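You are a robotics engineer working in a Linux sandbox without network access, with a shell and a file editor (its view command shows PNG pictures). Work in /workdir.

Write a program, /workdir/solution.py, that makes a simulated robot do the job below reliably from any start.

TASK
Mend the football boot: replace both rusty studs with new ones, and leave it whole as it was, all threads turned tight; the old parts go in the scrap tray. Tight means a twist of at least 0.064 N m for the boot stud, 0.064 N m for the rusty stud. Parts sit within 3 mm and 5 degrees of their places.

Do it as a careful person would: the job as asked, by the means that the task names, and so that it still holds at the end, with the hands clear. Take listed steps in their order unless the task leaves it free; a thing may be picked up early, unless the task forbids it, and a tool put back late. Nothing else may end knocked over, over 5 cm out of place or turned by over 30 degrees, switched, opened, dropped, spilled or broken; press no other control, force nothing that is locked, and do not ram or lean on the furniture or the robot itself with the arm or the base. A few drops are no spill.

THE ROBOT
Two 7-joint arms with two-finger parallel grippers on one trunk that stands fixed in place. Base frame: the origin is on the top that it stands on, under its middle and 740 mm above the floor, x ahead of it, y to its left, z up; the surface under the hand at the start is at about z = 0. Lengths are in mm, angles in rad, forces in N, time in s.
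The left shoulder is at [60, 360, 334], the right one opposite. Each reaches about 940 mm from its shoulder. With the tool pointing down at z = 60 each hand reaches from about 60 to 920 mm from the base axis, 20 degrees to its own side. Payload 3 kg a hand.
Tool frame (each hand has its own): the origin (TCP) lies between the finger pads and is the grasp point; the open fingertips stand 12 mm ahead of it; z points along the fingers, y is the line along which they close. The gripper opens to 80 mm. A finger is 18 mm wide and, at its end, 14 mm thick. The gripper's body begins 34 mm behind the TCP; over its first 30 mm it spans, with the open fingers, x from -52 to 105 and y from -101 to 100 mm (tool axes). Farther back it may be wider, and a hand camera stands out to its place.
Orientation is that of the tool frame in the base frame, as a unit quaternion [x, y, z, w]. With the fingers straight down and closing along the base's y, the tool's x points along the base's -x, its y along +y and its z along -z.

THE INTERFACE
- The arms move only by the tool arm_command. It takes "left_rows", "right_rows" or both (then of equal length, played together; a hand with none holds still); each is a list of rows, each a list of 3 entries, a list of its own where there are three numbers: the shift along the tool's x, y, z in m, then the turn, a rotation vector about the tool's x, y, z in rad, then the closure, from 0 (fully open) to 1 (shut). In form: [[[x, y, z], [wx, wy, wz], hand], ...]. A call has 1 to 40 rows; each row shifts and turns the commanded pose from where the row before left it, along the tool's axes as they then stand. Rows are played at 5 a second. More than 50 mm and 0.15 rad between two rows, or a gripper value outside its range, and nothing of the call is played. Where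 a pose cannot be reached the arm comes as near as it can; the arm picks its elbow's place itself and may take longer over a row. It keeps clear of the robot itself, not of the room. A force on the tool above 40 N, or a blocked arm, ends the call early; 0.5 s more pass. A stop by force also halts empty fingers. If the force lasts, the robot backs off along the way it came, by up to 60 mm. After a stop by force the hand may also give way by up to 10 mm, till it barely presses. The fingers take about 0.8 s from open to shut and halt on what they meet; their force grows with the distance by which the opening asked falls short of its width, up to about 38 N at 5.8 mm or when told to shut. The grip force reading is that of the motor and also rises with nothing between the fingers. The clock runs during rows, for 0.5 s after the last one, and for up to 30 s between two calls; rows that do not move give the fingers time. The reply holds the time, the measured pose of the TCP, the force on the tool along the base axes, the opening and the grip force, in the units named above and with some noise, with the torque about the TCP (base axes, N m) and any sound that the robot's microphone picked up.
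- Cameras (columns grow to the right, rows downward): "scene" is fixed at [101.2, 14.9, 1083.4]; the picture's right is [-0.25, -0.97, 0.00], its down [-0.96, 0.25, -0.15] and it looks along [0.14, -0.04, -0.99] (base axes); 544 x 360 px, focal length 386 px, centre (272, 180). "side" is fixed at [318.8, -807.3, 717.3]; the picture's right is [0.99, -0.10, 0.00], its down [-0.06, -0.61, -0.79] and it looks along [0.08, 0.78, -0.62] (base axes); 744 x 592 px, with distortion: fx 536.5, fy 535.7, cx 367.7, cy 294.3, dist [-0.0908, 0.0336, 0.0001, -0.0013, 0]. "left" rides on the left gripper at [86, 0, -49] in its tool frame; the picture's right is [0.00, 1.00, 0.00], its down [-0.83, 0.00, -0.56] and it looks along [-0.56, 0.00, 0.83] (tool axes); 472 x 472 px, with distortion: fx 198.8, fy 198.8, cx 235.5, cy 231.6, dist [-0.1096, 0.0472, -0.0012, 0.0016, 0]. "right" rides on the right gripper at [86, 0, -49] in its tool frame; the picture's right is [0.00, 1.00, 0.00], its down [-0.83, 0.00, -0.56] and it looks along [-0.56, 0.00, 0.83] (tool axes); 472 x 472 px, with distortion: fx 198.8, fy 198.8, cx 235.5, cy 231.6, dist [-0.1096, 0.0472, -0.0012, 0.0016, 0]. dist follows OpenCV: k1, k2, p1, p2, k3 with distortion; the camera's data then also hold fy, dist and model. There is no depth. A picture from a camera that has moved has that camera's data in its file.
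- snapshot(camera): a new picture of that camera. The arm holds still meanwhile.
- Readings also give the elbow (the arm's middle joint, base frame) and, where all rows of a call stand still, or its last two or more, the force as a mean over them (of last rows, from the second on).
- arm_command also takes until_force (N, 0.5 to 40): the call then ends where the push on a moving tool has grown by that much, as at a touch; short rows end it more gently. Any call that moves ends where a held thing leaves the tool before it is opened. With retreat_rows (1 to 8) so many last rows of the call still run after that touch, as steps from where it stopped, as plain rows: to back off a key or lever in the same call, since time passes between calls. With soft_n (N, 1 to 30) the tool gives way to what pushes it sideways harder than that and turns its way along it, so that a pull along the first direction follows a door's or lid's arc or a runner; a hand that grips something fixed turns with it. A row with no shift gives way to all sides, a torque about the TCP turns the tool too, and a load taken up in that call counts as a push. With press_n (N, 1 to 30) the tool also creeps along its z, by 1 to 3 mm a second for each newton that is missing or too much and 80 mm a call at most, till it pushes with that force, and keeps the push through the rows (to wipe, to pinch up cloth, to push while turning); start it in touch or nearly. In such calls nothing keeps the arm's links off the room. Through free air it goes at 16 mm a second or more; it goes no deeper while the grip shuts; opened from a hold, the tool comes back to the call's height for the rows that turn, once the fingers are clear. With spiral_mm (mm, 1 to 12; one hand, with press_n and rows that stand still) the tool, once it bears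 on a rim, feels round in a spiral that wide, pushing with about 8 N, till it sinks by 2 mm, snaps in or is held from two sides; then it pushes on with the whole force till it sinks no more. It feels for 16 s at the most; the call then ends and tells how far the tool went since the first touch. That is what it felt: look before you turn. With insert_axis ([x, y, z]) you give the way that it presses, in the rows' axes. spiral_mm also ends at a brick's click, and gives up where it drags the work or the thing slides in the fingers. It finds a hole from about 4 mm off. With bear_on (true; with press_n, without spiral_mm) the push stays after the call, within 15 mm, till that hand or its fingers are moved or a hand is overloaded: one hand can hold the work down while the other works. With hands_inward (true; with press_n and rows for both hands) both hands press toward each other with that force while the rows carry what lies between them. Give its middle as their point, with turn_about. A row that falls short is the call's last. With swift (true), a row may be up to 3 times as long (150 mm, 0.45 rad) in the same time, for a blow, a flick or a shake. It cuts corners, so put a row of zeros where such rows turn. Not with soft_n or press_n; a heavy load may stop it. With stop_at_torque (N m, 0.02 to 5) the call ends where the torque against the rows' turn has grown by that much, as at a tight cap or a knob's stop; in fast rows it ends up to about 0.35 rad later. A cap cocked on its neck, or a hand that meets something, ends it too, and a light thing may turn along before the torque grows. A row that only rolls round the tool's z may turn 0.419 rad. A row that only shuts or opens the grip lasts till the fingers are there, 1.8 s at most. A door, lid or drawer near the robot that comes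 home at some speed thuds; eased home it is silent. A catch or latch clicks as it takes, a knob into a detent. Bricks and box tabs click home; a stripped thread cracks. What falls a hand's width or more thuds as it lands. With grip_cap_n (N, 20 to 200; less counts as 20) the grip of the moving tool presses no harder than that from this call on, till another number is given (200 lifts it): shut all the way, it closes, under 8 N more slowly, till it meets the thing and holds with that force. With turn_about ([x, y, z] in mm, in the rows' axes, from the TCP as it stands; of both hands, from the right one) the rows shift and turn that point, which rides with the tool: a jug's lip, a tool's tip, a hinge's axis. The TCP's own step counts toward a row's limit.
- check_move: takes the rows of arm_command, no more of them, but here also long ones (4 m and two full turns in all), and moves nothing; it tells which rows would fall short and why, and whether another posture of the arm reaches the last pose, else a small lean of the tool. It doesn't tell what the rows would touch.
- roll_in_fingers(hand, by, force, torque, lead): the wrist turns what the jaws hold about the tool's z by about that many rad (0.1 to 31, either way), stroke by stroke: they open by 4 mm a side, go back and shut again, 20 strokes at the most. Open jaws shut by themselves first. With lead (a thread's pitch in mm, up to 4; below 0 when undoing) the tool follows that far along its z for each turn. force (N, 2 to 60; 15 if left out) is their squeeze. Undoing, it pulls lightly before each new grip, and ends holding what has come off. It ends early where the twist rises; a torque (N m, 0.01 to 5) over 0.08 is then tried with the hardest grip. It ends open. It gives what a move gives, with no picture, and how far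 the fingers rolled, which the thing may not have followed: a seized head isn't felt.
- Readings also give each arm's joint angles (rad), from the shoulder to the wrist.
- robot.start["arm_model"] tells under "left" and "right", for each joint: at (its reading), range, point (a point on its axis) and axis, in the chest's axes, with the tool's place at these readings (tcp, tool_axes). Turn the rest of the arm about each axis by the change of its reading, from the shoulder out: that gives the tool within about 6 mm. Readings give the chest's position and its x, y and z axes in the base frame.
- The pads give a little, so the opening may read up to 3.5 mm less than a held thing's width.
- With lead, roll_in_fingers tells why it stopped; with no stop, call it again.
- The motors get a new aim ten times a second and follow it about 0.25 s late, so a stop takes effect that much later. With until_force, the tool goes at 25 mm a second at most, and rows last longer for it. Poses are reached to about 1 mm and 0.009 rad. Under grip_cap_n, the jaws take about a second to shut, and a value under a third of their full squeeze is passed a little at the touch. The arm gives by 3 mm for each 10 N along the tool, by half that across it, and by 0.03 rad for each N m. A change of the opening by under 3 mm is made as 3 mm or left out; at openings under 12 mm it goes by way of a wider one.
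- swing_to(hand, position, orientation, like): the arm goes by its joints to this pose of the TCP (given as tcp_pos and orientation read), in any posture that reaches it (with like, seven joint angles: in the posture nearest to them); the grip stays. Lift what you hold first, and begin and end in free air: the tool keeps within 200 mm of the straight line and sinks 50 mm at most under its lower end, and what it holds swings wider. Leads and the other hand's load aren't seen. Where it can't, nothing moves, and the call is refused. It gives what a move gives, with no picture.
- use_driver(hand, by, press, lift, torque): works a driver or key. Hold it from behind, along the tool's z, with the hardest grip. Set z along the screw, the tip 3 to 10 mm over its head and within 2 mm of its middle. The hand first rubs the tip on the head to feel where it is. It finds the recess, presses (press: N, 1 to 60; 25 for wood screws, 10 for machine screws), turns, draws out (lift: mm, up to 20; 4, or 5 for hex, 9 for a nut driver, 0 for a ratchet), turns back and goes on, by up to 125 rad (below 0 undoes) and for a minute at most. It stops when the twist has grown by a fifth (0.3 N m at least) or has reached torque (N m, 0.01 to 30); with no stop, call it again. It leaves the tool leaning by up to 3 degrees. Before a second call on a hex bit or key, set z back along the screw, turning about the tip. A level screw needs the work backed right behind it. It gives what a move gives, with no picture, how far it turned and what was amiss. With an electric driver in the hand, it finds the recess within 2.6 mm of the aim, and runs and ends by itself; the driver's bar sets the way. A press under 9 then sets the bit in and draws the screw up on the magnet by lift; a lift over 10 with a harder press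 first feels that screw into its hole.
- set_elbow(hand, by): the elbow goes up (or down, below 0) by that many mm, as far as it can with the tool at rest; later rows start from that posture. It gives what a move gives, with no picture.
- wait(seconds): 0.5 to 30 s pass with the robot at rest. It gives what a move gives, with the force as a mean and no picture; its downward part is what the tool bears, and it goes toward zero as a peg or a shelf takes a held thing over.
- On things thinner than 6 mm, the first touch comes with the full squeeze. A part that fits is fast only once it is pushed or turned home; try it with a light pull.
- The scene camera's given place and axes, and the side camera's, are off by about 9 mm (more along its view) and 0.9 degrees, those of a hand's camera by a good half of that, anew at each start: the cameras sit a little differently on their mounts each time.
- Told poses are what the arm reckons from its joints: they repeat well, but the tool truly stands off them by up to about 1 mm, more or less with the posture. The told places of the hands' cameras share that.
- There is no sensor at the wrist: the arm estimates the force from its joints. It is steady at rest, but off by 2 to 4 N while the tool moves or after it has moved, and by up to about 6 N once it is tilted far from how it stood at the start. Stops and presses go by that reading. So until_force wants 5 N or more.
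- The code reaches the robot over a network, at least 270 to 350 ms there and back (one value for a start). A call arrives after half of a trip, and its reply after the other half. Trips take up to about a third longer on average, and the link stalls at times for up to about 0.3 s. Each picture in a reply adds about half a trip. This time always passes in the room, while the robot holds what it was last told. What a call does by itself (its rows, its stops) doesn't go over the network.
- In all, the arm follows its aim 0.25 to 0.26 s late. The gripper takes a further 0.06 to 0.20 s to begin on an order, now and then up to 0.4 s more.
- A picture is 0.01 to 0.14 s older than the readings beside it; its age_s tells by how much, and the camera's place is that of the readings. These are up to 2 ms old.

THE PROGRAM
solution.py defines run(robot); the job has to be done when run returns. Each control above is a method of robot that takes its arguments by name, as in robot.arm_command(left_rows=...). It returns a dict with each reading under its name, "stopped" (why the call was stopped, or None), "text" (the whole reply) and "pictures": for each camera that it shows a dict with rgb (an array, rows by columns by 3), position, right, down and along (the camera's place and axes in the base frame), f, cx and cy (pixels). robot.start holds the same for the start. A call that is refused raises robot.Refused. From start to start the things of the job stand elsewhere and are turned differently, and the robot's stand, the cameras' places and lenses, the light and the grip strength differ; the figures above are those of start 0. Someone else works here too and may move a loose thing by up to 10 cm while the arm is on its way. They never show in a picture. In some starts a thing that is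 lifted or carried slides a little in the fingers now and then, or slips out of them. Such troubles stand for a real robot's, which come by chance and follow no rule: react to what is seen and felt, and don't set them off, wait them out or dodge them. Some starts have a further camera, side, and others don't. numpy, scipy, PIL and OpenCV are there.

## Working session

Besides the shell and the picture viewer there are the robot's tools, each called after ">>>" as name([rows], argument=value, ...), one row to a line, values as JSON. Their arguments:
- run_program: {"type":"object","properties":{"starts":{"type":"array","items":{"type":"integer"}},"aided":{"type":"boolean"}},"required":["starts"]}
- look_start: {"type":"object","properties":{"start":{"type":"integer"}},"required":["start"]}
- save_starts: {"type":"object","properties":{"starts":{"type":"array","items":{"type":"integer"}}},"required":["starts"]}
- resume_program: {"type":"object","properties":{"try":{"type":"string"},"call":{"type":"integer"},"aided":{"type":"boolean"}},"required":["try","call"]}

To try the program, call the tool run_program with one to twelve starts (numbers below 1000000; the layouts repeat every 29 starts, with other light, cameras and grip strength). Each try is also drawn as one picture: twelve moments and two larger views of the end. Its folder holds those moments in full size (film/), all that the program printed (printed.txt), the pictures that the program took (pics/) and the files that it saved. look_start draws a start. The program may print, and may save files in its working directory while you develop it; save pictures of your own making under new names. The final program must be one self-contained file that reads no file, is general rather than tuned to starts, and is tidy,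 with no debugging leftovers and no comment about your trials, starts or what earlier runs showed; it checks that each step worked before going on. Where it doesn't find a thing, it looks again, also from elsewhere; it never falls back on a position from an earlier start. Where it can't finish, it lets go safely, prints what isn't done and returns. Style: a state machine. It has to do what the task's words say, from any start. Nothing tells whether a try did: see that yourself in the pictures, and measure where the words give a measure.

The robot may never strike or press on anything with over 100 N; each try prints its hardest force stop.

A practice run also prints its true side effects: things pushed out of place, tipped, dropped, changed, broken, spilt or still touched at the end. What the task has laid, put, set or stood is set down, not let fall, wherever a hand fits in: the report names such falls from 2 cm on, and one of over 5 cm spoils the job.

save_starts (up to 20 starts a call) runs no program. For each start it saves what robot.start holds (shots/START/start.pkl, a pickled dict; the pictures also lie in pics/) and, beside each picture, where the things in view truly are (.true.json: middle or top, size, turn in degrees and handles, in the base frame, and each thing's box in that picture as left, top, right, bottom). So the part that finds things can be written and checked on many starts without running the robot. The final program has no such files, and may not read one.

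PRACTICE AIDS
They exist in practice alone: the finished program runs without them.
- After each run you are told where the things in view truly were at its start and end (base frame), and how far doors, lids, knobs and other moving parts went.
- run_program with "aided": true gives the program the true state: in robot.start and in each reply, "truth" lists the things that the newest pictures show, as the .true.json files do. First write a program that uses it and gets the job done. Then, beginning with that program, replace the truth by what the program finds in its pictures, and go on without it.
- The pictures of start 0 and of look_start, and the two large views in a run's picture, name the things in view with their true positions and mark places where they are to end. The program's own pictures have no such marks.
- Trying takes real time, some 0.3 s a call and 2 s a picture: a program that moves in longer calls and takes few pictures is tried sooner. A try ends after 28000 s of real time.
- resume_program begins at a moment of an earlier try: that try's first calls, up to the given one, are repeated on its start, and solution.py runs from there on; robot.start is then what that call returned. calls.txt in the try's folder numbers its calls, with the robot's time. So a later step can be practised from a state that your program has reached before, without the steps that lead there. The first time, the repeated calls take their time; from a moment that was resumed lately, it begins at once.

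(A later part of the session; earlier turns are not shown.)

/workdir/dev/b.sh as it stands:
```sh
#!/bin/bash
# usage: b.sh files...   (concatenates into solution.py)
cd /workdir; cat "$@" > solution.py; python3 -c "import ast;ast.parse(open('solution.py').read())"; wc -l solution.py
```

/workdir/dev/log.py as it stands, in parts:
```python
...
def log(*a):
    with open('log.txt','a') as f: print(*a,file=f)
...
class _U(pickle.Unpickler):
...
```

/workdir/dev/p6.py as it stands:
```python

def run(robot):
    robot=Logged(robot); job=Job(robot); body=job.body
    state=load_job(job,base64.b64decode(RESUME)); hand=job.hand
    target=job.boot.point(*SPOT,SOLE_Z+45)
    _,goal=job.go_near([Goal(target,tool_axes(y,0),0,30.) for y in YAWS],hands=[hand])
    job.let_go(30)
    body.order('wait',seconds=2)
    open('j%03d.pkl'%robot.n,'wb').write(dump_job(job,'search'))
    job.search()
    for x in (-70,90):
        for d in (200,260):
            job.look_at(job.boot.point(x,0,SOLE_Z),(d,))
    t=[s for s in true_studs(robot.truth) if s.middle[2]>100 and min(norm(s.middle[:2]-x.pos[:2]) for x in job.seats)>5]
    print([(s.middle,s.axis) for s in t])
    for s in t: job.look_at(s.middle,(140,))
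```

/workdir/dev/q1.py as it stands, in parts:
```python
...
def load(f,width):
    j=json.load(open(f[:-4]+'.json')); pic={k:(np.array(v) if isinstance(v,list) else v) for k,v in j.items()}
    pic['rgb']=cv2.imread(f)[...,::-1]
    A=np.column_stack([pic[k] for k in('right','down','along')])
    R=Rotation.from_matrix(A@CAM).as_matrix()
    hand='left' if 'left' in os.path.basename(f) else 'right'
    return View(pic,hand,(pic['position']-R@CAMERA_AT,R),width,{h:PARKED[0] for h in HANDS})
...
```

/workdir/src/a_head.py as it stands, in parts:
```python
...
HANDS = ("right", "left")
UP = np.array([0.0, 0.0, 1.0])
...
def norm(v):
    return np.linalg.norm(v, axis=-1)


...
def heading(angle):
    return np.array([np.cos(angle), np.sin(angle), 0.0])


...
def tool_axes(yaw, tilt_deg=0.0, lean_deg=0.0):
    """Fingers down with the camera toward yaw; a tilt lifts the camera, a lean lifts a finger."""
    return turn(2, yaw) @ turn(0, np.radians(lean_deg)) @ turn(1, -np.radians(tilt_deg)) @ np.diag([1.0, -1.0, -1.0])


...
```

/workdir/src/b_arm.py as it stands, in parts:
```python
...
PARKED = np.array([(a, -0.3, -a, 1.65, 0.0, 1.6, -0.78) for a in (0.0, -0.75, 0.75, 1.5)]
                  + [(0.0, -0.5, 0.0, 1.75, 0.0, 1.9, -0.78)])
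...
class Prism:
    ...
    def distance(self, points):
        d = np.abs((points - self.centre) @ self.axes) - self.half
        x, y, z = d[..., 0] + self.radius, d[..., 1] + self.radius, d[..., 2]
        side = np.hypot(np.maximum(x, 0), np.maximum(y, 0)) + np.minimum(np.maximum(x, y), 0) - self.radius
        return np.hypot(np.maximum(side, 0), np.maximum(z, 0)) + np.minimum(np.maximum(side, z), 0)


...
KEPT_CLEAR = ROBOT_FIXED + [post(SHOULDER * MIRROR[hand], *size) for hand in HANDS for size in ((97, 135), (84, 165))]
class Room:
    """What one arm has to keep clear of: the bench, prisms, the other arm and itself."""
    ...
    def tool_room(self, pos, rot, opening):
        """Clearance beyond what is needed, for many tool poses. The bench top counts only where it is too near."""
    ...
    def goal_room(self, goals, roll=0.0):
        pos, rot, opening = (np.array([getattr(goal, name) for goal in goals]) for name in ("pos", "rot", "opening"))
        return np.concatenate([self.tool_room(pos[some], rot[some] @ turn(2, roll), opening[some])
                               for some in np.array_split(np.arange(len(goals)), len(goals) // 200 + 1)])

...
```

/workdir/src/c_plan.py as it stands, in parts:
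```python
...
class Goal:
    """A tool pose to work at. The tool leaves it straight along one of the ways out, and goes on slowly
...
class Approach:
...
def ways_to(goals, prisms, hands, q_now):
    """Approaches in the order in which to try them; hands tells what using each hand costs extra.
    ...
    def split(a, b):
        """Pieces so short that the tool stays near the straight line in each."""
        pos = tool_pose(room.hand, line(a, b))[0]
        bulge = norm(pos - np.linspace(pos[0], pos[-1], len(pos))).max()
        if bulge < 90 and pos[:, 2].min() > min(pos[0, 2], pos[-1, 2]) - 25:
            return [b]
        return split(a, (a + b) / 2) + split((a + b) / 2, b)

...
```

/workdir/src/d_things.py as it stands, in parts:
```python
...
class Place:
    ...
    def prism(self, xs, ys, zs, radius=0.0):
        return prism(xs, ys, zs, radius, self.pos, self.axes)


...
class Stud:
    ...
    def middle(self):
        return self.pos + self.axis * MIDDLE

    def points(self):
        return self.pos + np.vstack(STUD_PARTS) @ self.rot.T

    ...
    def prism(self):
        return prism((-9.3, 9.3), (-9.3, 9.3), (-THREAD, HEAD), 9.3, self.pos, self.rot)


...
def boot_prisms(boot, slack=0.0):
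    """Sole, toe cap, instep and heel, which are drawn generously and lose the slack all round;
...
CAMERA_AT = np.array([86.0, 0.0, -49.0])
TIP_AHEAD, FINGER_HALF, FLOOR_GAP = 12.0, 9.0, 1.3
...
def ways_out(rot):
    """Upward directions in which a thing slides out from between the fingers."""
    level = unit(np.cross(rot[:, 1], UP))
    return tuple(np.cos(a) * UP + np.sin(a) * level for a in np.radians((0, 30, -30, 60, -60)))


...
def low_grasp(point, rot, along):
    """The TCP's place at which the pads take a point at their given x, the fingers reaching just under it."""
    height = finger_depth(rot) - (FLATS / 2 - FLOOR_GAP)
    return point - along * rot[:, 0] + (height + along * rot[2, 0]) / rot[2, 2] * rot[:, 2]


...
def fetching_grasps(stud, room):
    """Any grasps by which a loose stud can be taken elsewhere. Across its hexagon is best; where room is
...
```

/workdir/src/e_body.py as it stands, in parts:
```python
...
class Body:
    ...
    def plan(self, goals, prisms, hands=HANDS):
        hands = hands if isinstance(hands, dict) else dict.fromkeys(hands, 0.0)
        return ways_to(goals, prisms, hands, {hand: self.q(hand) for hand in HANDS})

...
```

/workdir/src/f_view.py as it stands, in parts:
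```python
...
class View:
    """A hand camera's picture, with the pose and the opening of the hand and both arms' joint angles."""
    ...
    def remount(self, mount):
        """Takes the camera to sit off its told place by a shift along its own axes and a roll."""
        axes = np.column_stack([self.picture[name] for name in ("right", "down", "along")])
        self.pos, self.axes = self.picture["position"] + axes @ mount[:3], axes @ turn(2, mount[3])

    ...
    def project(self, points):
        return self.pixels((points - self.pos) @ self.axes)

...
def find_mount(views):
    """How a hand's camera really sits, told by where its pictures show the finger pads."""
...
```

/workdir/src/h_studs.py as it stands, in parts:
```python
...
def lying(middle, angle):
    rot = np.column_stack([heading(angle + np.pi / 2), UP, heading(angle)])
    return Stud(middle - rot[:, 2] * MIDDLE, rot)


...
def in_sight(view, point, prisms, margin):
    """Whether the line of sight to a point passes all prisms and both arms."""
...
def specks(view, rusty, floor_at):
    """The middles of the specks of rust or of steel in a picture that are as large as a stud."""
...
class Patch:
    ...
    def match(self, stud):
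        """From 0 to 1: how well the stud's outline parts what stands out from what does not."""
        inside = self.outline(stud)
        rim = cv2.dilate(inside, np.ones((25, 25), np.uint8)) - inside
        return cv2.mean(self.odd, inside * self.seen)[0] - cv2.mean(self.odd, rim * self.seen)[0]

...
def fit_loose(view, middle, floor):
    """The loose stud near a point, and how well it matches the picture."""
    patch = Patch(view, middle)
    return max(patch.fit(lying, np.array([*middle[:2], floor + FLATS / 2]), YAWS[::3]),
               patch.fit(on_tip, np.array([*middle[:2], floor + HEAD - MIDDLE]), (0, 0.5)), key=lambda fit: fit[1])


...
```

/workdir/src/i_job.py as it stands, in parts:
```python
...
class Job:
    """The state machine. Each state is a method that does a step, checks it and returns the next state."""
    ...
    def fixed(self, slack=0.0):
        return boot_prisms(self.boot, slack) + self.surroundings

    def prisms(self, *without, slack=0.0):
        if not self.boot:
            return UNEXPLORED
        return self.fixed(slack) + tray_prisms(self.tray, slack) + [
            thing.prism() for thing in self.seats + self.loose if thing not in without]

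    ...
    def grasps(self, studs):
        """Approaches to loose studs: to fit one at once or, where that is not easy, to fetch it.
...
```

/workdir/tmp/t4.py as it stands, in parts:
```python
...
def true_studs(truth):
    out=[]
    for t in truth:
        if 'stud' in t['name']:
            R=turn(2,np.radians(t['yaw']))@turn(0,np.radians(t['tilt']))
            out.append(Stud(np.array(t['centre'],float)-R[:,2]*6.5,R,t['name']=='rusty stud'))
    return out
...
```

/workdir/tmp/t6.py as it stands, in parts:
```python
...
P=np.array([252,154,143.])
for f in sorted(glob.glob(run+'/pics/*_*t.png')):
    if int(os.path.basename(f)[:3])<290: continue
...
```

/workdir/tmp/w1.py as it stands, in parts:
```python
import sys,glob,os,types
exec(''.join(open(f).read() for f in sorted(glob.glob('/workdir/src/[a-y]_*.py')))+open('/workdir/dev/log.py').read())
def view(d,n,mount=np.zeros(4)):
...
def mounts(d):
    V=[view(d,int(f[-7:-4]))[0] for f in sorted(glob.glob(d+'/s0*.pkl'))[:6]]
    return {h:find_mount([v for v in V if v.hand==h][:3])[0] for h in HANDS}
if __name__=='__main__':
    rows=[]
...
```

View /workdir/runs/058_start162/film.png

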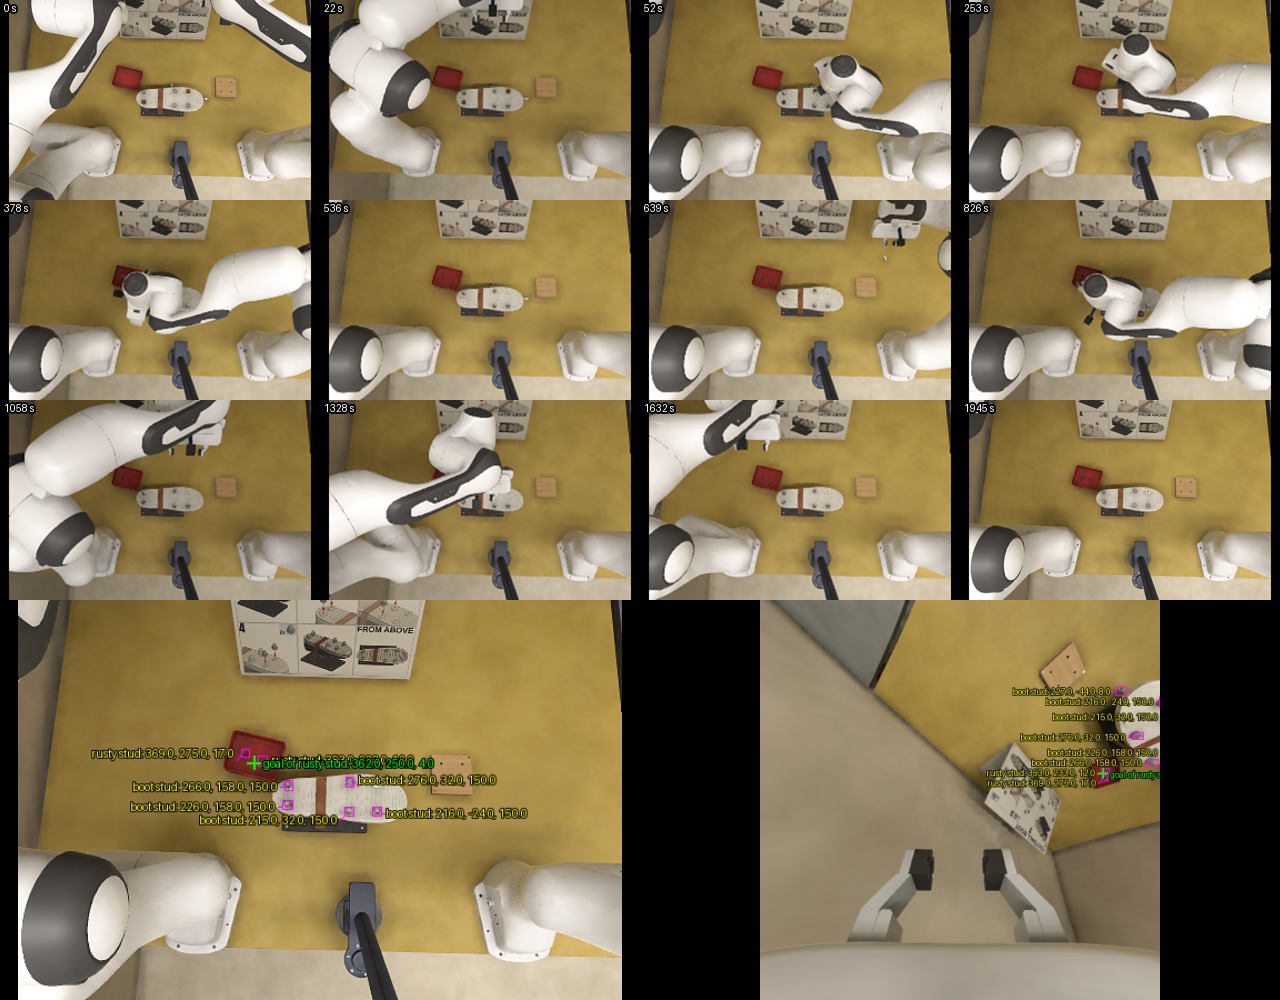

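View /workdir/runs/058_start165/film.png

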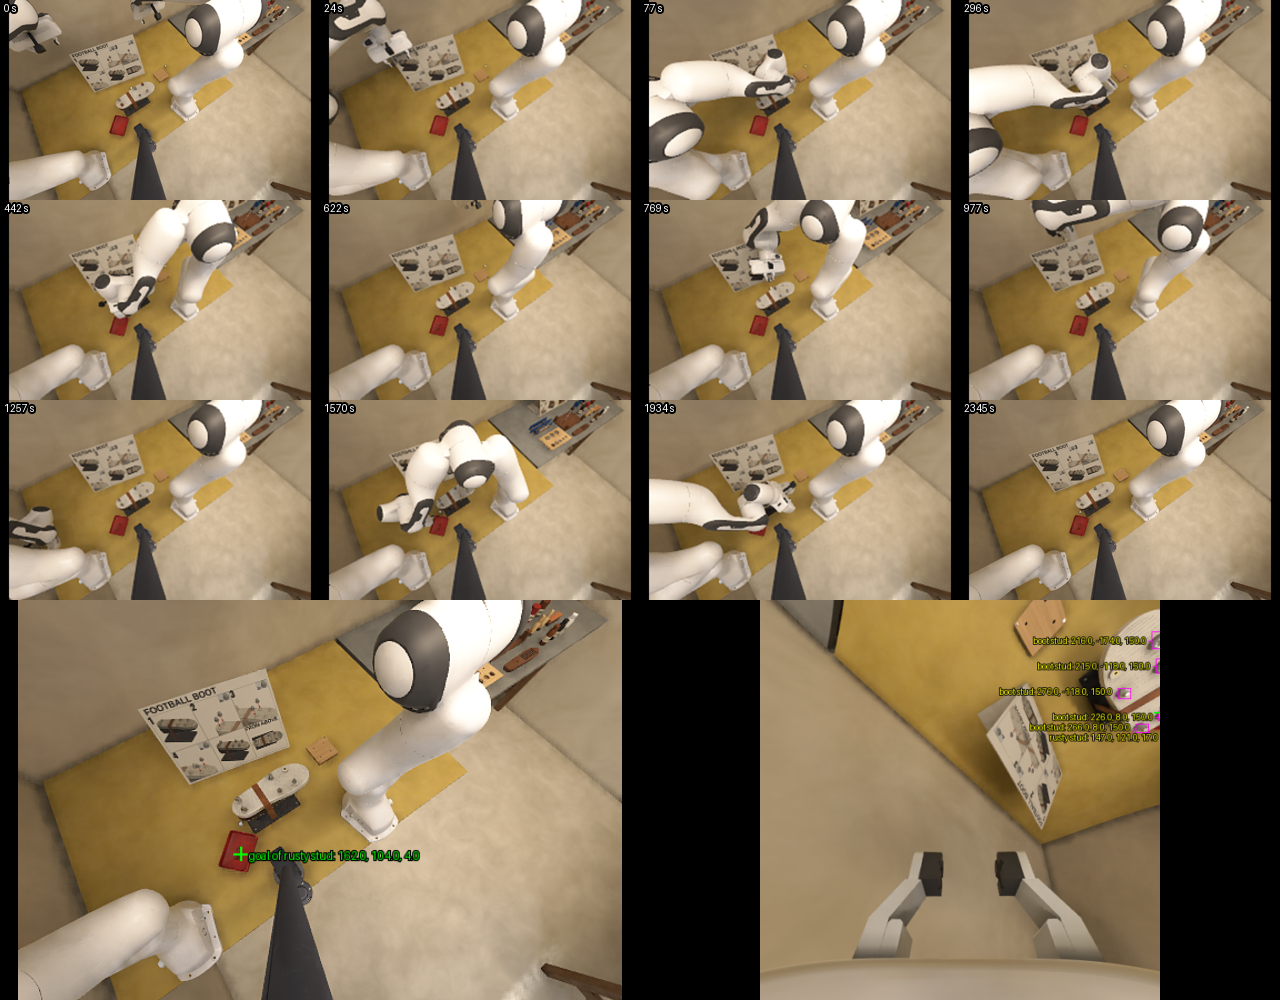

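```bash
cd /workdir; for s in 17 46 75 104 20 49 78 107; do for d in runs/*_start$s; do [ -d $d ] && echo $d $(ls $d/j*.pkl 2>/dev/null | wc -l); done; done; cat runs/058_start162/pics/097_right.json | head -50 | tr -d '\n ' | cut -c1-900; echo; ls runs/058_start162/pics/*.png | sed 's/.*\///; s/.png//' | tr '\n' ' '; echo; ls runs/058_start165/pics/*.png | sed 's/.*\///; s/.png//' | tr '\n' ' '; cat dev/res2.sh; cat tmp/resume.py | head -30
```

```text
runs/047_start104 20
runs/055_start104 0
runs/056_start104 0
runs/057_start104 0
runs/047_start107 17
runs/054_start107 17
runs/055_start107 0
{"position":[356.0,155.8,145.0],"right":[-1.0,0.0022,0.0003],"down":[0.0021,0.9686,0.2486],"along":[0.0003,0.2486,-0.9686],"f":198.8,"cx":235.5,"cy":231.6,"fy":198.8,"dist":[-0.1096,0.0472,-0.0012,0.0016,0],"model":"radial","age_s":0.081}

000_left 000_right 000_scene 000_side 003_right 007_right 011_right 015_left 017_left 020_left 030_right 033_right 057_right 071_right 073_right 097_right 111_left 116_left 123_left 146_right 152_right 162_right 217_right 219_right 221_right 225_left 227_left 229_left 233_left 237_left 240_left 242_left 246_right 248_right 250_right 254_right 259_left 261_left 264_left 268_left 274_left 283_right 288_right 292_right 295_right 299_right 302_right 306_right 314_left 326_left 332_left 337_right 346_right 352_right 357_right 360_right 363_right 367_left 370_left 372_left 377_left 386_right 391_right 395_right 397_right 401_right 404_right 409_right 414_right 418_right 422_right 426_right 428_right 430_right 434_right 439_left 441_left 443_left 447_left 454_left 463_right 469_right 474_right 477_right 482_right 486_right 491_right 499_right 506_right 511_right 516_right 522_right 526_right 530_right 533_right 536_right 541_left 543_left 545_left 550_left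 559_right 564_right 568_right 570_right 574_right 577_right 581_right 588_right 593_right 596_right 599_right 601_right 603_right 607_right 612_left 614_left 616_left 620_left 627_left 636_right 641_right 645_right 647_right 651_right 654_right 658_right 666_left 674_right 679_right 683_right 688_right 
000_left 000_right 000_scene 000_side 003_right 007_right 011_right 015_left 017_left 020_left 028_left 031_left 054_left 073_right 075_right 096_right 108_right 116_right 121_right 126_right 132_right 142_right 153_right 158_right 184_left 194_right 205_right 267_right 275_right 280_right 285_right 297_left 305_right 311_right 323_right 345_left 355_right 367_left 372_left 376_left 385_right 389_right 391_right 393_right 397_left 399_left 401_left 404_left 408_left 411_left 419_right 425_right 427_right 429_right 431_right 435_left 437_left 439_left 441_left 447_left 452_left 461_right 466_right 468_right 472_right 480_left 483_left 490_right 495_right 497_right 499_right 504_left 506_left 508_left 513_left 518_left 527_right 531_right 533_right 537_right 546_left 549_left 557_right 562_right 564_right 566_right 568_right 572_left 574_left 576_left 578_left 584_left 589_left 599_right 603_right 605_right 609_right 617_left 620_left 627_right 633_right 635_right 637_right 641_left 644_left 647_left 653_left 659_left 668_right 672_right 674_right 678_right 686_left 690_left 697_right 702_right 704_right 706_right 708_right 712_left 714_left 716_left 718_left 724_left 729_left 739_right 743_right 745_right 749_right 757_left 760_left 767_right #!/bin/bash
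cd /workdir; echo "RESUME='$(base64 -w0 $1)'; SPOT=$2; STATES=${4:-90}" > tmp/resume.py; dev/b.sh src/[a-y]_*.py dev/log.py tmp/resume.py ${3:-dev/p6.py}
RESUME='gASVnA0AAAAAAAB9lCiMBm1vdW50c5R9lCiMBXJpZ2h0lIwWbnVtcHkuX2NvcmUubXVsdGlhcnJheZSMDF9yZWNvbnN0cnVjdJSTlIwFbnVtcHmUjAduZGFycmF5lJOUSwCFlEMBYpSHlFKUKEsBSwSFlGgHjAVkdHlwZZSTlIwCZjiUiYiHlFKUKEsDjAE8lE5OTkr/////Sv////9LAHSUYolDIJ0zjWeqaes/du9OHKWL878EmErR+LggwD+K/PItEIM/lHSUYowEbGVmdJRoBmgJSwCFlGgLh5RSlChLAUsEhZRoE4lDIMaLl7G2pus/U6DSjSfu7D8iTkale/oWwC0PaT5Ir4S/lHSUYnWMBGJvb3SUjAVQbGFjZZRRKYGUfZQojANwb3OUaAZoCUsAhZRoC4eUUpQoSwFLA4WUaBOJQxhfJdyQxr5uQJ4b8SfP+FjAAAAAAAAAAACUdJRijAN5YXeUaASMBnNjYWxhcpSTlGgTQwiIBWSedRX5P5SGlFKUdWKMBHRyYXmUaCBRKYGUfZQoaCNoBmgJSwCFlGgLh5RSlChLAUsDhZRoE4lDGKQrqsOIUnFAhXVA/JuRZ0AAAAAAAAAAAJR0lGJoKmgsaBNDCNoJ3piSOgFAlIaUUpR1YowFYmxvY2uUaCBRKYGUfZQoaCNoBmgJSwCFlGgLh5RSlChLAUsDhZRoE4lDGGyygWiLp3RAJdu6nloZd8AAAAAAAAAAAJR0lGJoKmgsaBNDCAy9Cn8pizc/lIaUUpR1YowMc3Vycm91bmRpbmdzlF2UKIwFUHJpc22UUSmBlH2UKIwGY2VudHJllGgGaAlLAIWUaAuHlFKUKEsBSwOFlGgTiUMYAAAAAACglUAAAAAAAAAAAAAAAAAAQI9AlHSUYowEaGFsZpRoLGgTQwgAAAAAAECDQJSGlFKUaCxoE0MIAAAAAABAn0CUhpRSlGgsaBNDCAAAAAAAQI9AlIaUUpSHlIwGcmFkaXVzlEcAAAAAAAAAAIwEYXhlc5RoBmgJSwCFlGgLh5RSlChLAUsDSwOGlGgTiUNIAAAAAAAA8D8AAAAAAAAAAAAAAAAAAAAAAAAAAAAAAAAAAAAAAADwPwAAAAAAAAAAAAAAAAAAAAAAAAAAAAAAAAAAAAAAAPA/lHSUYnViaEpRKYGUfZQoaE1oBmgJSwCFlGgLh5RSlChLAUsDhZRoE4lDGAAAAAAANJLAAAAAAAAAAAAAAAAAAECPQJR0lGJoVGgsaBNDCAAAAAAAGIpAlIaUUpRoLGgTQwgAAAAAAECfQJSGlFKUaCxoE0MIAAAAAABAj0CUhpRSlIeUaF9HAAAAAAAAAABoYGhjdWJoSlEpgZR9lChoTWgGaAlLAIWUaAuHlFKUKEsBSwOFlGgTiUMYAAAAAAAAAAAAAAAAAFCUQAAAAAAAQI9AlHSUYmhUaCxoE0MIAAAAAABAn0CUhpRSlGgsaBNDCAAAAAAA4IVAlIaUUpRoLGgTQwgAAAAAAECPQJSGlFKUh5RoX0cAAAAAAAAAAGhgaGN1YmhKUSmBlH2UKGhNaAZoCUsAhZRoC4eUUpQoSwFLA4WUaBOJQxgAAAAAAAAAAAAAAAAA3JXAAAAAAABAj0CUdJRiaFRoLGgTQwgAAAAAAECfQJSGlFKUaCxoE0MIAAAAAADIgkCUhpRSlGgsaBNDCAAAAAAAQI9AlIaUUpSHlGhfRwAAAAAAAAAAaGBoY3ViaEpRKYGUfZQoaE1oBmgJSwCFlGgLh5RSlChLAUsDhZRoE4lDGGyygWiLp3RAJdu6nloZd8AAAAAAAAAgQJR0lGJoVGgsaBNDCAAAAAAAwEdAlIaUUpRoLGgTQwgAAAAAAMBHQJSGlFKUaCxoE0MIAAAAAAAAIECUhpRSlIeUaF9HAAAAAAAAAABoYGgGaAlLAIWUaAuHlFKUKEsBSwNLA4aUaBOJQ0hYLlvd///vP4eyi3Ypize/AAAAAAAAAACHsot2KYs3P1guW93//+8/AAAAAAAAAAAAAAAAAAAAAAAAAAAAAAAAAAAAAAAA8D+UdJRidWJoSlEpgZR9lChoTWgGaAlLAIWUaAuHlFKUKEsBSwOFlGgTiUMYY2EW7jgdhUAM04kTUYxvwPShT1ZJSlNAlHSUYmhUaCxoE0MIH3i9/lAdZUCUhpRSlGgsaBNDCAAAAAAAIGxAlIaUUpRoLGgTQwgAAAAAAIBaQJSGlFKUh5RoX0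sAaGBoBmgJSwCFlGgLh5RSlChLAUsDSwOGlGgTiUNIdPUPTsrp4T+08v4Vm9DTP7JPiSeNmOi/3rEoKKVUx78KgMFre23uP+Hm4h5kBNA/xYRqOuzd6T8AAAAAAAAAAO9ZqUPC1uI/lHSUYnViZYwFc2VhdHOUXZQojARTZWF0lFEpgZR9lChoI2gGaAlLAIWUaAuHlFKUKEsBSwOFlGgTiUMYmpmZmZk9cUAzMzMzM7tlwGZmZmZm5mFAlHSUYowEc3R1ZJSMB21pc3NpbmeUjAZ0dXJuZWSUR8BDuPXCj1wpjARmZWx0lF2UKGgGaAlLAIWUaAuHlFKUKEsBSwOFlGgTiUMYAAAAAABAcUBmZmZmZrZlwDMzMzMz42NAlHSUYmgGaAlLAIWUaAuHlFKUKEsBSwOFlGgTiUMYMzMzMzM7cUAAAAAAAMBlwAAAAAAAAGRAlHSUYmV1YmjPUSmBlH2UKGgjaAZoCUsAhZRoC4eUUpQoSwFLA4WUaBOJQxjJPEA4M/tqQDlUy3e+u2XAZmZmZmbmYUCUdJRiaNiMBGdvb2SUaNpHAAAAAAAAAABo212UdWJoz1EpgZR9lChoI2gGaAlLAIWUaAuHlFKUKEsBSwOFlGgTiUMYqQG5m1g9cUDhEdRvZnZdwGZmZmZm5mFAlHSUYmjYaPFo2kcAAAAAAAAAAGjbXZR1YmjPUSmBlH2UKGgjaAZoCUsAhZRoC4eUUpQoSwFLA4WUaBOJQxjbmZQ8sdpqQH7Mb52Bd13AZmZmZmbmYUCUdJRiaNho8WjaRwAAAAAAAAAAaNtdlHViaM9RKYGUfZQoaCNoBmgJSwCFlGgLh5RSlChLAUsDhZRoE4lDGM/8UP7/o3BAKk/wH2cfIEBmZmZmZuZhQJR0lGJo2GjxaNpHAAAAAAAAAABo212UdWJoz1EpgZR9lChoI2gGaAlLAIWUaAuHlFKUKEsBSwOFlGgTiUMYAAAAAABIbECamZmZmRkgQGZmZmZm5mFAlHSUYmjYaNlo2kfAQ3XjU/fO2WjbXZQoaAZoCUsAhZRoC4eUUpQoSwFLA4WUaBOJQxhmZmZmZkZsQDMzMzMzMx9AZmZmZmbmY0CUdJRiaAZoCUsAhZRoC4eUUpQoSwFLA4WUaBOJQxiamZmZmUlsQJqZmZmZmSBAAAAAAADgY0CUdJRiZXViZYwFbG9vc2WUXZSMBFN0dWSUUSmBlH2UKGgjaAZoCUsAhZRoC4eUUpQoSwFLA4WUaBOJQxjDUbYUT0NmQJ40Www6sGzAAAAAAAAAIECUdJRijANyb3SUaAZoCUsAhZRoC4eUUpQoSwFLA0sDhpRoE4lDSJRpF27lutk/AAAAAAAAAAC0Ab7fzUztP7QBvt/NTO0/AAAAAAAAAACTaRdu5brZvwAAAAAAAAAAAAAAAAAA8D8AAAAAAAAAAJR0lGKMBXJ1c3R5lIl1YmGMCHNlYXJjaGVzlEsAjAVzcG90c5R9lCiIXZSJXZQoaAZoCUsAhZRoC4eUUpQoSwFLA4WUaBOJQxi1kchNaXRyQILejQkRO3TAAAAAAAAAOECUdJRiaAZoCUsAhZRoC4eUUpQoSwFLA4WUaBOJQxgAAAAAAJRxQE/sxE7sTGTAAAAAAAAAIECUdJRiaAZoCUsAhZRoC4eUUpQoSwFLA4WUaBOJQxiRoZIytE5yQKgPEyBfXzZAAAAAAAAANECUdJRiaAZoCUsAhZRoC4eUUpQoSwFLA4WUaBOJQxgVSlXEQ09yQNz04v9dY2HAAAAAAAAANECUdJRiZXWMB2RvdWJ0ZWSUiYwFc2NyYXCUXZQoaAZoCUsAhZRoC4eUUpQoSwFLA4WUaBOJQxjNzMzMzExyQJqZmZmZqWRAAAAAAAAAAACUdJRiaAZoCUsAhZRoC4eUUpQoSwFLA4WUaBOJQxiamZmZmWFwQDMzMzMzg2pAAAAAAAAAAACUdJRiZYwLd3JpdHRlbl9vZmaUSwCMBGhhbmSUaAOMBGhlbGSUaiUBAABRKYGUfZQoaCNoBmgJSwCFlGgLh5RSlChLAUsDhZRoE4lDGA7hpjqSgCHAp/qwv6lqcj8l+skfc88gQJR0lGJqLgEAAGgGaAlLAIWUaAuHlFKUKEsBSwNLA4aUaBOJQ0ixGmloAdtLv3YomgS/osq/001PLqtM7z8hfPbE/v/vv4DpFjfeUUs/4Vt3iamqRr8KDS6YRwFGv3JK3TWrTO+/VnNj8MOiyr+UdJRiajUBAACJdWKMBHNlYXSUag4BAACMBGRvb3KUTnV9lCiMB29wZW5pbmeUfZQoaANLAGgYR0A+AAAAAAAAdYwId2F5X2JhY2uUfZQoaANdlGgYXZR1jAZyb2xsZWSUfZQoaANHAAAAAAAAAABoGEcAAAAAAA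AAAHV1jAZpbnNlcnSUh5Qu'; SPOT=1; STATES=90
```

```bash
cd /workdir; cat > tmp/u1.py <<'EOF'
import sys,glob,os,types,json
from PIL import Image
exec(''.join(open(f).read() for f in sorted(glob.glob('/workdir/src/[a-y]_*.py')))+open('/workdir/dev/log.py').read())
def jobat(d,state='pick'):
    for f in sorted(glob.glob(d+'/j*.pkl'),key=lambda f:int(f.split('/j')[-1][:-4])):
        a,b,s=_U(open(f,'rb')).load()
        if s==state: break
    job=Job.__new__(Job); job.__dict__.update(a)
    job.body=types.SimpleNamespace(withdraw=lambda:0,plan=lambda goals,prisms,hands=HANDS:ways_to(goals,prisms,hands if isinstance(hands,dict) else dict.fromkeys(hands,0.),{h:PARKED[0] for h in HANDS}))
    return job
CAM=np.column_stack([[0,1,0],[-np.cos(np.radians(34)),0,-np.sin(np.radians(34))],[-np.sin(np.radians(34)),0,np.cos(np.radians(34))]])
def pview(f,mounts=None,width=None):
    p=json.load(open(f[:-4]+'.json')); p={k:np.array(v) if isinstance(v,list) else v for k,v in p.items()}; p['rgb']=np.array(Image.open(f).convert('RGB'))
    h=f[:-4].split('_')[-1]; rot=np.column_stack([p['right'],p['down'],p['along']])@CAM.T; pos=p['position']-rot@CAMERA_AT
    v=View(p,h,(pos,rot),width or (80 if p['position'][2]>395 and p['along'][2]<-0.995 else 30),{k:PARKED[0] for k in HANDS}); v.n=int(os.path.basename(f)[:3])
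    if mounts: v.remount(mounts[h])
    return v
def pviews(d):
    fs=[f for f in sorted(glob.glob(d+'/pics/*_*t.png')) if not os.path.basename(f).startswith('000')]
    V=[pview(f) for f in fs[:6]]; M={h:find_mount([v for v in V if v.hand==h][:3])[0] for h in HANDS}
    return [pview(f,M) for f in fs]
def show(name,job,st):
    job.loose=[st]; t0=time.time(); A=job.grasps([st])
    print(name,st.middle.round(),len(A),*(['c%.1f'%A[0].cost,A[0].room.hand[0],'fit' if A[0].goal.note[1] else 'fetch','o%.0f'%A[0].goal.opening,'end%.2f'%abs(A[0].goal.rot[:,1]@st.axis),'tilt%.0f'%np.degrees(np.arcsin(A[0].goal.rot[2,0])),'off',((A[0].goal.pos-st.middle)@A[0].goal.rot).round()] if A else []),'%.0fs'%(time.time()-t0),flush=True)
if __name__=='__main__':
    d,j,m,yaw,first={'a':('runs/058_start162','runs/047_start104',(227,-44,8),-155,150),'b':('runs/058_start165','runs/054_start107',(250,52,8),26,385)}[sys.argv[1]]
    job=jobat(j); m=np.array(m,float); st=lying(m,np.radians(yaw-90)); show(d,job,st)
    V=[v for v in pviews(d) if v.n>=first]; ims=[]
    for v in V:
        if norm(v.pos-m)<650 and in_sight(v,m,boot_prisms(job.boot,6),-3):
            sp=[norm(s-m) for s in specks(v,False,job.floor_at)]
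            s,mt=fit_loose(v,m,0) if norm(v.pos-m)<300 else (st,0)
            print(v.n,v.hand[0],v.pos.round(),'d%.0f'%norm(v.pos-m),'sight',in_sight(v,m,job.fixed(),0),in_sight(v,m,job.fixed(),2),'speck %.0f'%min(sp+[999]),'fit %.2f e%.1f'%(mt,norm(s.middle-m)))
            c=v.project(m).astype(int); im=cv2.resize(np.pad(v.picture['rgb'],((40,40),(40,40),(0,0)))[c[1]:c[1]+80,c[0]:c[0]+80],(160,160)); cv2.putText(im,str(v.n),(4,20),0,.6,(255,255,255),2); ims.append(im)
    ims=ims[:24]; ims+=[ims[0]*0]*(-len(ims)%8)
    cv2.imwrite('tmp/m%s.png'%sys.argv[1],np.vstack([np.hstack(ims[i:i+8]) for i in range(0,len(ims),8)])[...,::-1])
EOF
(OMP_NUM_THREADS=1 python3 tmp/u1.py a > tmp/o1.txt 2>&1 & OMP_NUM_THREADS=1 python3 tmp/u1.py b > tmp/o2.txt 2>&1; wait); head -40 tmp/o1.txt; head -40 tmp/o2.txt
```

```text
runs/058_start162 [227. -44.   8.] 0 18s
217 r [ 341. -259.  420.] d479 sight True True speck 378 fit 0.00 e0.0
219 r [171. -99. 420.] d419 sight False False speck 999 fit 0.00 e0.0
242 l [ 292. -177.  160.] d212 sight True True speck 999 fit 0.61 e0.4
246 r [ 280. -438.  419.] d572 sight True True speck 10 fit 0.00 e0.0
248 r [ 130. -188.  400.] d429 sight True True speck 270 fit 0.00 e0.0
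254 r [ 521. -328.  440.] d595 sight True True speck 213 fit 0.00 e0.0
261 l [131. 191. 397.] d464 sight False False speck 228 fit 0.00 e0.0
274 l [ 357. -116.  222.] d260 sight True True speck 5 fit 0.57 e1.5
283 r [154. -38. 260.] d262 sight False False speck 85 fit 0.08 e6.1
288 r [156. 122. 260.] d310 sight False False speck 296 fit 0.00 e0.0
314 l [ 335. -103.  131.] d174 sight True True speck 3 fit 0.46 e0.5
352 r [331. -12. 144.] d174 sight False False speck 4 fit 0.58 e3.1
357 r [ 341. -259.  421.] d479 sight True True speck 380 fit 0.00 e0.0
360 r [170. -99. 420.] d420 sight False False speck 253 fit 0.00 e0.0
377 l [ 357. -116.  222.] d261 sight True True speck 5 fit 0.55 e2.2
386 r [155. -38. 261.] d263 sight False False speck 94 fit 0.09 e5.9
391 r [156. 122. 260.] d310 sight False False speck 296 fit 0.00 e0.0
418 r [ 290. -175.  165.] d214 sight True True speck 9 fit 0.57 e3.6
422 r [330. -11. 143.] d173 sight False False speck 4 fit 0.60 e3.2
426 r [ 280. -439.  420.] d573 sight True True speck 10 fit 0.00 e0.0
428 r [ 130. -188.  400.] d429 sight True True speck 3 fit 0.00 e0.0
434 r [ 521. -329.  440.] d595 sight True True speck 37 fit 0.00 e0.0
441 l [131. 191. 397.] d464 sight False False speck 233 fit 0.00 e0.0
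454 l [ 357. -115.  222.] d260 sight True True speck 5 fit 0.57 e2.2
463 r [155. -37. 260.] d262 sight False False speck 86 fit 0.07 e6.5
469 r [156. 122. 260.] d310 sight False False speck 999 fit 0.00 e0.0
499 r [353. -43. 135.] d179 sight True True speck 6 fit 0.58 e2.3
522 r [332. -12. 143.] d174 sight False False speck 4 fit 0.57 e3.6
526 r [ 291. -172.  164.] d212 sight True True speck 9 fit 0.59 e3.6
530 r [ 340. -258.  420.] d478 sight True True speck 378 fit 0.00 e0.0
533 r [170. -98. 420.] d420 sight False False speck 254 fit 0.00 e0.0
550 l [ 357. -115.  222.] d260 sight True True speck 2 fit 0.56 e2.3
559 r [154. -38. 260.] d262 sight False False speck 113 fit 0.10 e7.2
564 r [156. 122. 260.] d310 sight False False speck 999 fit 0.00 e0.0
588 r [355. -41. 135.] d181 sight True True speck 6 fit 0.57 e2.5
593 r [331. -13. 143.] d173 sight False False speck 4 fit 0.60 e2.9
596 r [ 291. -176.  164.] d215 sight True True speck 9 fit 0.57 e3.7
599 r [ 281. -439.  420.] d573 sight True True speck 9 fit 0.00 e0.0
601 r [ 130. -188.  401.] d429 sight True True speck 4 fit 0.00 e0.0
runs/058_start165 [250.  52.   8.] 0 17s
393 r [452. -66. 414.] d469 sight True True speck 3 fit 0.00 e0.0
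397 l [340. 257. 413.] d463 sight True True speck 2 fit 0.00 e0.0
399 l [170.  96. 413.] d415 sight True True speck 3 fit 0.00 e0.0
401 l [450.  56. 413.] d452 sight True True speck 4 fit 0.00 e0.0
419 r [257.  52. 143.] d135 sight True True speck 1 fit 0.86 e0.7
429 r [323. -16. 435.] d438 sight True False speck 455 fit 0.00 e0.0
431 r [ 522. -336.  433.] d637 sight False False speck 2 fit 0.00 e0.0
435 l [279. 436. 413.] d559 sight True True speck 6 fit 0.00 e0.0
437 l [127. 187. 393.] d426 sight True True speck 3 fit 0.00 e0.0
439 l [320.   6. 433.] d434 sight True True speck 999 fit 0.00 e0.0
441 l [519. 326. 433.] d573 sight True True speck 4 fit 0.00 e0.0
461 r [162. -27. 254.] d273 sight False False speck 68 fit 0.47 e16.3
466 r [343. -31. 254.] d275 sight True False speck 2 fit 0.54 e7.6
490 r [259.  55. 143.] d135 sight True True speck 1 fit 0.89 e0.8
499 r [452. -66. 414.] d469 sight True True speck 3 fit 0.00 e0.0
504 l [339. 256. 413.] d462 sight True True speck 2 fit 0.00 e0.0
506 l [170.  95. 413.] d415 sight True True speck 3 fit 0.00 e0.0
508 l [449.  56. 413.] d452 sight True True speck 3 fit 0.00 e0.0
527 r [163. -27. 255.] d273 sight False False speck 68 fit 0.45 e17.5
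531 r [343. -31. 255.] d277 sight True False speck 2 fit 0.59 e0.6
557 r [258.  53. 143.] d135 sight True True speck 1 fit 0.86 e0.7
566 r [323. -16. 435.] d438 sight True False speck 999 fit 0.00 e0.0
568 r [ 522. -336.  434.] d637 sight False False speck 4 fit 0.00 e0.0
572 l [279. 437. 413.] d559 sight True True speck 6 fit 0.00 e0.0
574 l [128. 187. 393.] d426 sight True True speck 3 fit 0.00 e0.0
576 l [320.   6. 433.] d433 sight True True speck 999 fit 0.00 e0.0
578 l [519. 326. 432.] d573 sight True True speck 3 fit 0.00 e0.0
599 r [163. -27. 254.] d273 sight False False speck 999 fit 0.41 e12.7
603 r [343. -31. 254.] d276 sight True False speck 1 fit 0.62 e0.4
627 r [258.  54. 142.] d134 sight True True speck 1 fit 0.87 e0.6
637 r [452. -65. 414.] d469 sight True True speck 4 fit 0.00 e0.0
641 l [339. 256. 413.] d462 sight True True speck 4 fit 0.00 e0.0
644 l [169.  96. 413.] d415 sight True True speck 2 fit 0.00 e0.0
647 l [449.  56. 413.] d452 sight True True speck 5 fit 0.00 e0.0
668 r [163. -27. 255.] d273 sight False False speck 71 fit 0.44 e17.5
672 r [343. -31. 254.] d276 sight True False speck 2 fit 0.61 e0.9
697 r [259.  54. 143.] d135 sight True True speck 1 fit 0.86 e0.8
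706 r [323. -16. 434.] d438 sight True False speck 999 fit 0.00 e0.0
708 r [ 522. -336.  434.] d637 sight False False speck 3 fit 0.00 e0.0
```

```bash
cd /workdir; cat > tmp/u2.py <<'EOF'
exec(open('/workdir/tmp/u1.py').read().split("if __name__")[0])
import re
for d in sorted(glob.glob('runs/0[345]*')):
    if not os.path.exists(d+'/log.txt') or not glob.glob(d+'/j*.pkl'): continue
    L=open(d+'/log.txt').read().split('\n'); n=0; ev=[]
    for l in L:
        m=re.match(r'\[(\d+)\]',l)
        if m: n=int(m.group(1))
        if l.startswith('TROUBLE') and ('lost' in l or 'no stud' in l): ev.append(n)
    if not ev: continue
    try: job=jobat(d,'unscrew')
    except Exception: continue
    S=[(int(os.path.basename(f)[1:-4]),f) for f in glob.glob(d+'/s[0-9]*.pkl')]; S.sort()
    def studs(a,b):
        out=[]
        for k,f in S:
            if a<=k<b: out+=[s.middle for s in true_studs(pickle.load(open(f,'rb')).get('truth') or [])]
        return out
    res=[]
    for e in ev:
        before=studs(0,e); after=studs(e,e+45)
        new=[p for p in after if min([norm(p-q) for q in before]+[99])>6 and p[2]<148]
        if new:
            p=new[0]; res.append(tuple(int(x) for x in ((p-job.boot.pos)@job.boot.axes).round()))
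        else: res.append('?')
    print(d[5:],res,flush=True)
EOF
OMP_NUM_THREADS=1 timeout 500 python3 tmp/u2.py
```

```text
047_start98 ['?']
053_start129 [(288, -118, 8), (327, -127, 8)]
054_start122 [(-347, -166, 8), (-870, -274, 8)]
054_start129 ['?']
054_start150 [(-117, -140, 8), (216, 63, 8), (-302, -146, 8)]
```

```bash
cd /workdir; cat > tmp/n1.py <<'EOF'
exec(open('/workdir/tmp/u1.py').read().split("if __name__")[0])
def openness(points,prisms):
    """How much room a hand has round things that lie at these points."""
    high=np.min([p.distance(points*[1,1,0]+115*UP) for p in prisms+KEPT_CLEAR],0)
    low=np.min([p.distance(points+3*UP) for p in prisms],0)
    return np.minimum(high,80)+np.minimum(low,30),low
def pushes(stud,room,sideways=False,travel=25):
    def push(yaw,tilt,reach,angle,back):
        rot=tool_axes(yaw,tilt); way=heading(angle if not sideways else yaw+np.pi/2*np.sign(np.sin(angle-yaw)))
        reach=np.sign(reach)*max(abs(reach),7.5)
        pos=low_grasp(stud.middle-back*way,rot,-np.clip(FINGER_HALF*rot[2,0],-4.2,4.2))-reach*rot[:,1]
        return Goal(pos,rot,abs(tilt)/40+abs(way@rot[:,2])*3+back/10,2*abs(reach)-14,ways_out(rot),note=(way,back))
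    random=np.random.default_rng(0)
    low,high=(-np.pi,-35,-47,-np.pi,18),(np.pi,55,47,np.pi,40)
    samples,found=random.uniform(low,high,(1500,5)),[]
    own=Room(room.hand,room.prisms+[stud.prism()],room.other_q); base=openness(stud.middle,room.prisms)[0]
    for count in range(8):
        goals=np.array([push(*s) for s in samples])
        pos,rot,opening=(np.array([getattr(g,n) for g in goals]) for n in('pos','rot','opening'))
        way=np.array([g.note[0] for g in goals]); back=np.array([g.note[1] for g in goals])
        merit,lowgap=openness(stud.middle+travel*way,room.prisms)
        gaps=np.minimum.reduce([own.goal_room(goals),merit-base-6,lowgap-8])
        best=np.argsort(-gaps)[:max(250,(gaps>0).sum())]
        gaps=np.minimum.reduce([gaps[best]]+[room.tool_room(pos[best]+k*(back[best,None]-18+travel)*way[best],rot[best],opening[best]) for k in(.5,1)])
        found+=list(goals[best[gaps>0]])
        if len(found)>250: break
        top=gaps.max(); best=samples[best[np.argsort(-gaps)[:150//(count+1)]]]
        samples=(random.choice(best,750)+random.normal(0,np.array([.12,4,5,.2,2])*.85**count,(750,5))).clip(low,high)
    return found,top if not found else 0
if __name__=='__main__':
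    j,m,yaw={'a':('runs/047_start104',(227,-44,8),-155),'b':('runs/054_start107',(250,52,8),26)}[sys.argv[1]]
    job=jobat(j); job.loose=[]; st=lying(np.array(m,float),np.radians(yaw-90))
    for slack in (0,4,5.5):
        P=job.prisms(slack=slack)
        print('slack',slack,'grasps',[len(fetching_grasps(st,Room(h,P,PARKED[0]))) for h in HANDS])
        for side in (True,False):
            t0=time.time(); R=[pushes(st,Room(h,P,PARKED[0]),side) for h in HANDS]; G=R[0][0]+R[1][0]; t1=time.time()
            A=job.body.plan(G,P+[st.prism()])
            print('  sideways',side,len(G),[round(r[1],1) for r in R],len(A),*([A[0].room.hand,'c%.1f'%A[0].cost,'tilt %.0f'%np.degrees(np.arcsin(A[0].goal.rot[2,0])),'way',A[0].goal.note[0].round(2),'tool',(A[0].goal.note[0]@A[0].goal.rot).round(2),'o%.0f'%A[0].goal.opening] if A else []),'%.0f+%.0fs'%(t1-t0,time.time()-t1),flush=True)
EOF
(OMP_NUM_THREADS=1 python3 tmp/n1.py a > tmp/o1.txt 2>&1 & OMP_NUM_THREADS=1 python3 tmp/n1.py b > tmp/o2.txt 2>&1; wait); cat tmp/o1.txt tmp/o2.txt
```

```text
slack 0 grasps [0, 0]
  sideways True 0 [np.float64(-2.4), np.float64(-2.5)] 0 6+0s
  sideways False 0 [np.float64(-0.7), np.float64(-0.6)] 0 6+0s
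slack 4 grasps [0, 0]
  sideways True 196 [0, 0] 6 left c5.9 tilt 51 way [0.98 0.19 0.  ] tool [0. 1. 0.] o80 5+8s
  sideways False 260 [0, 0] 11 left c5.8 tilt 53 way [0.83 0.56 0.  ] tool [0.03 1.   0.04] o80 5+10s
slack 5.5 grasps [0, 0]
  sideways True 318 [0, 0] 6 left c5.8 tilt 51 way [0.98 0.19 0.  ] tool [0. 1. 0.] o80 5+7s
  sideways False 365 [0, 0] 6 left c5.5 tilt 53 way [0.83 0.56 0.  ] tool [0.06 1.   0.08] o79 5+6s
slack 0 grasps [0, 0]
  sideways True 0 [np.float64(-2.1), np.float64(-2.1)] 0 6+0s
  sideways False 112 [0, 0] 6 right c7.2 tilt 38 way [ 1. -0.  0.] tool [-0.38 -0.88 -0.3 ] o70 5+6s
slack 4 grasps [0, 0]
  sideways True 0 [np.float64(-2.1), np.float64(-2.1)] 0 5+0s
  sideways False 164 [0, 0] 6 right c7.1 tilt 39 way [ 1.   -0.01  0.  ] tool [-0.33 -0.91 -0.26] o65 5+6s
slack 5.5 grasps [0, 0]
  sideways True 0 [np.float64(-1.8), np.float64(-1.8)] 0 5+0s
  sideways False 324 [0, 0] 6 right c7.3 tilt 39 way [ 1.   -0.02  0.  ] tool [-0.39 -0.87 -0.31] o63 5+6s
```

```bash
cd /workdir; python3 - <<'EOF'
s=open('tmp/n1.py').read()
s=s.replace("for p in prisms+KEPT_CLEAR],0)","for p in prisms+KEPT_CLEAR+[OUT]],0)")
s=s.replace("return np.minimum(high,80)+np.minimum(low,30),low","return np.minimum(high,80)+0.5*np.minimum(low,30),low")
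s=s.replace("job.loose=[]; st","job.loose=[]; OUT=job.boot.prism((-138,139),(-50,50),(-500,500),50); st")
s=s.replace("merit-base-6","merit-base-10")
open('tmp/n1.py','w').write(s)
EOF
(OMP_NUM_THREADS=1 python3 tmp/n1.py a > tmp/o1.txt 2>&1 & OMP_NUM_THREADS=1 python3 tmp/n1.py b > tmp/o2.txt 2>&1; wait); cat tmp/o1.txt tmp/o2.txt
```

```text
slack 0 grasps [0, 0]
  sideways True 0 [np.float64(-13.0), np.float64(-13.0)] 0 5+0s
  sideways False 0 [np.float64(-4.3), np.float64(-4.3)] 0 5+0s
slack 4 grasps [0, 0]
  sideways True 0 [np.float64(-5.5), np.float64(-5.5)] 0 5+0s
  sideways False 0 [np.float64(-3.0), np.float64(-3.0)] 0 5+0s
slack 5.5 grasps [0, 0]
  sideways True 0 [np.float64(-6.2), np.float64(-6.2)] 0 5+0s
  sideways False 0 [np.float64(-2.5), np.float64(-2.5)] 0 5+0s
slack 0 grasps [0, 0]
  sideways True 0 [np.float64(-2.1), np.float64(-2.1)] 0 5+0s
  sideways False 0 [np.float64(-0.3), np.float64(-0.3)] 0 5+0s
slack 4 grasps [0, 0]
  sideways True 0 [np.float64(-2.1), np.float64(-2.1)] 0 5+0s
  sideways False 0 [np.float64(-0.3), np.float64(-0.3)] 0 5+0s
slack 5.5 grasps [0, 0]
  sideways True 0 [np.float64(-1.4), np.float64(-1.5)] 0 5+0s
  sideways False 0 [np.float64(-0.3), np.float64(-0.3)] 0 5+0s
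```

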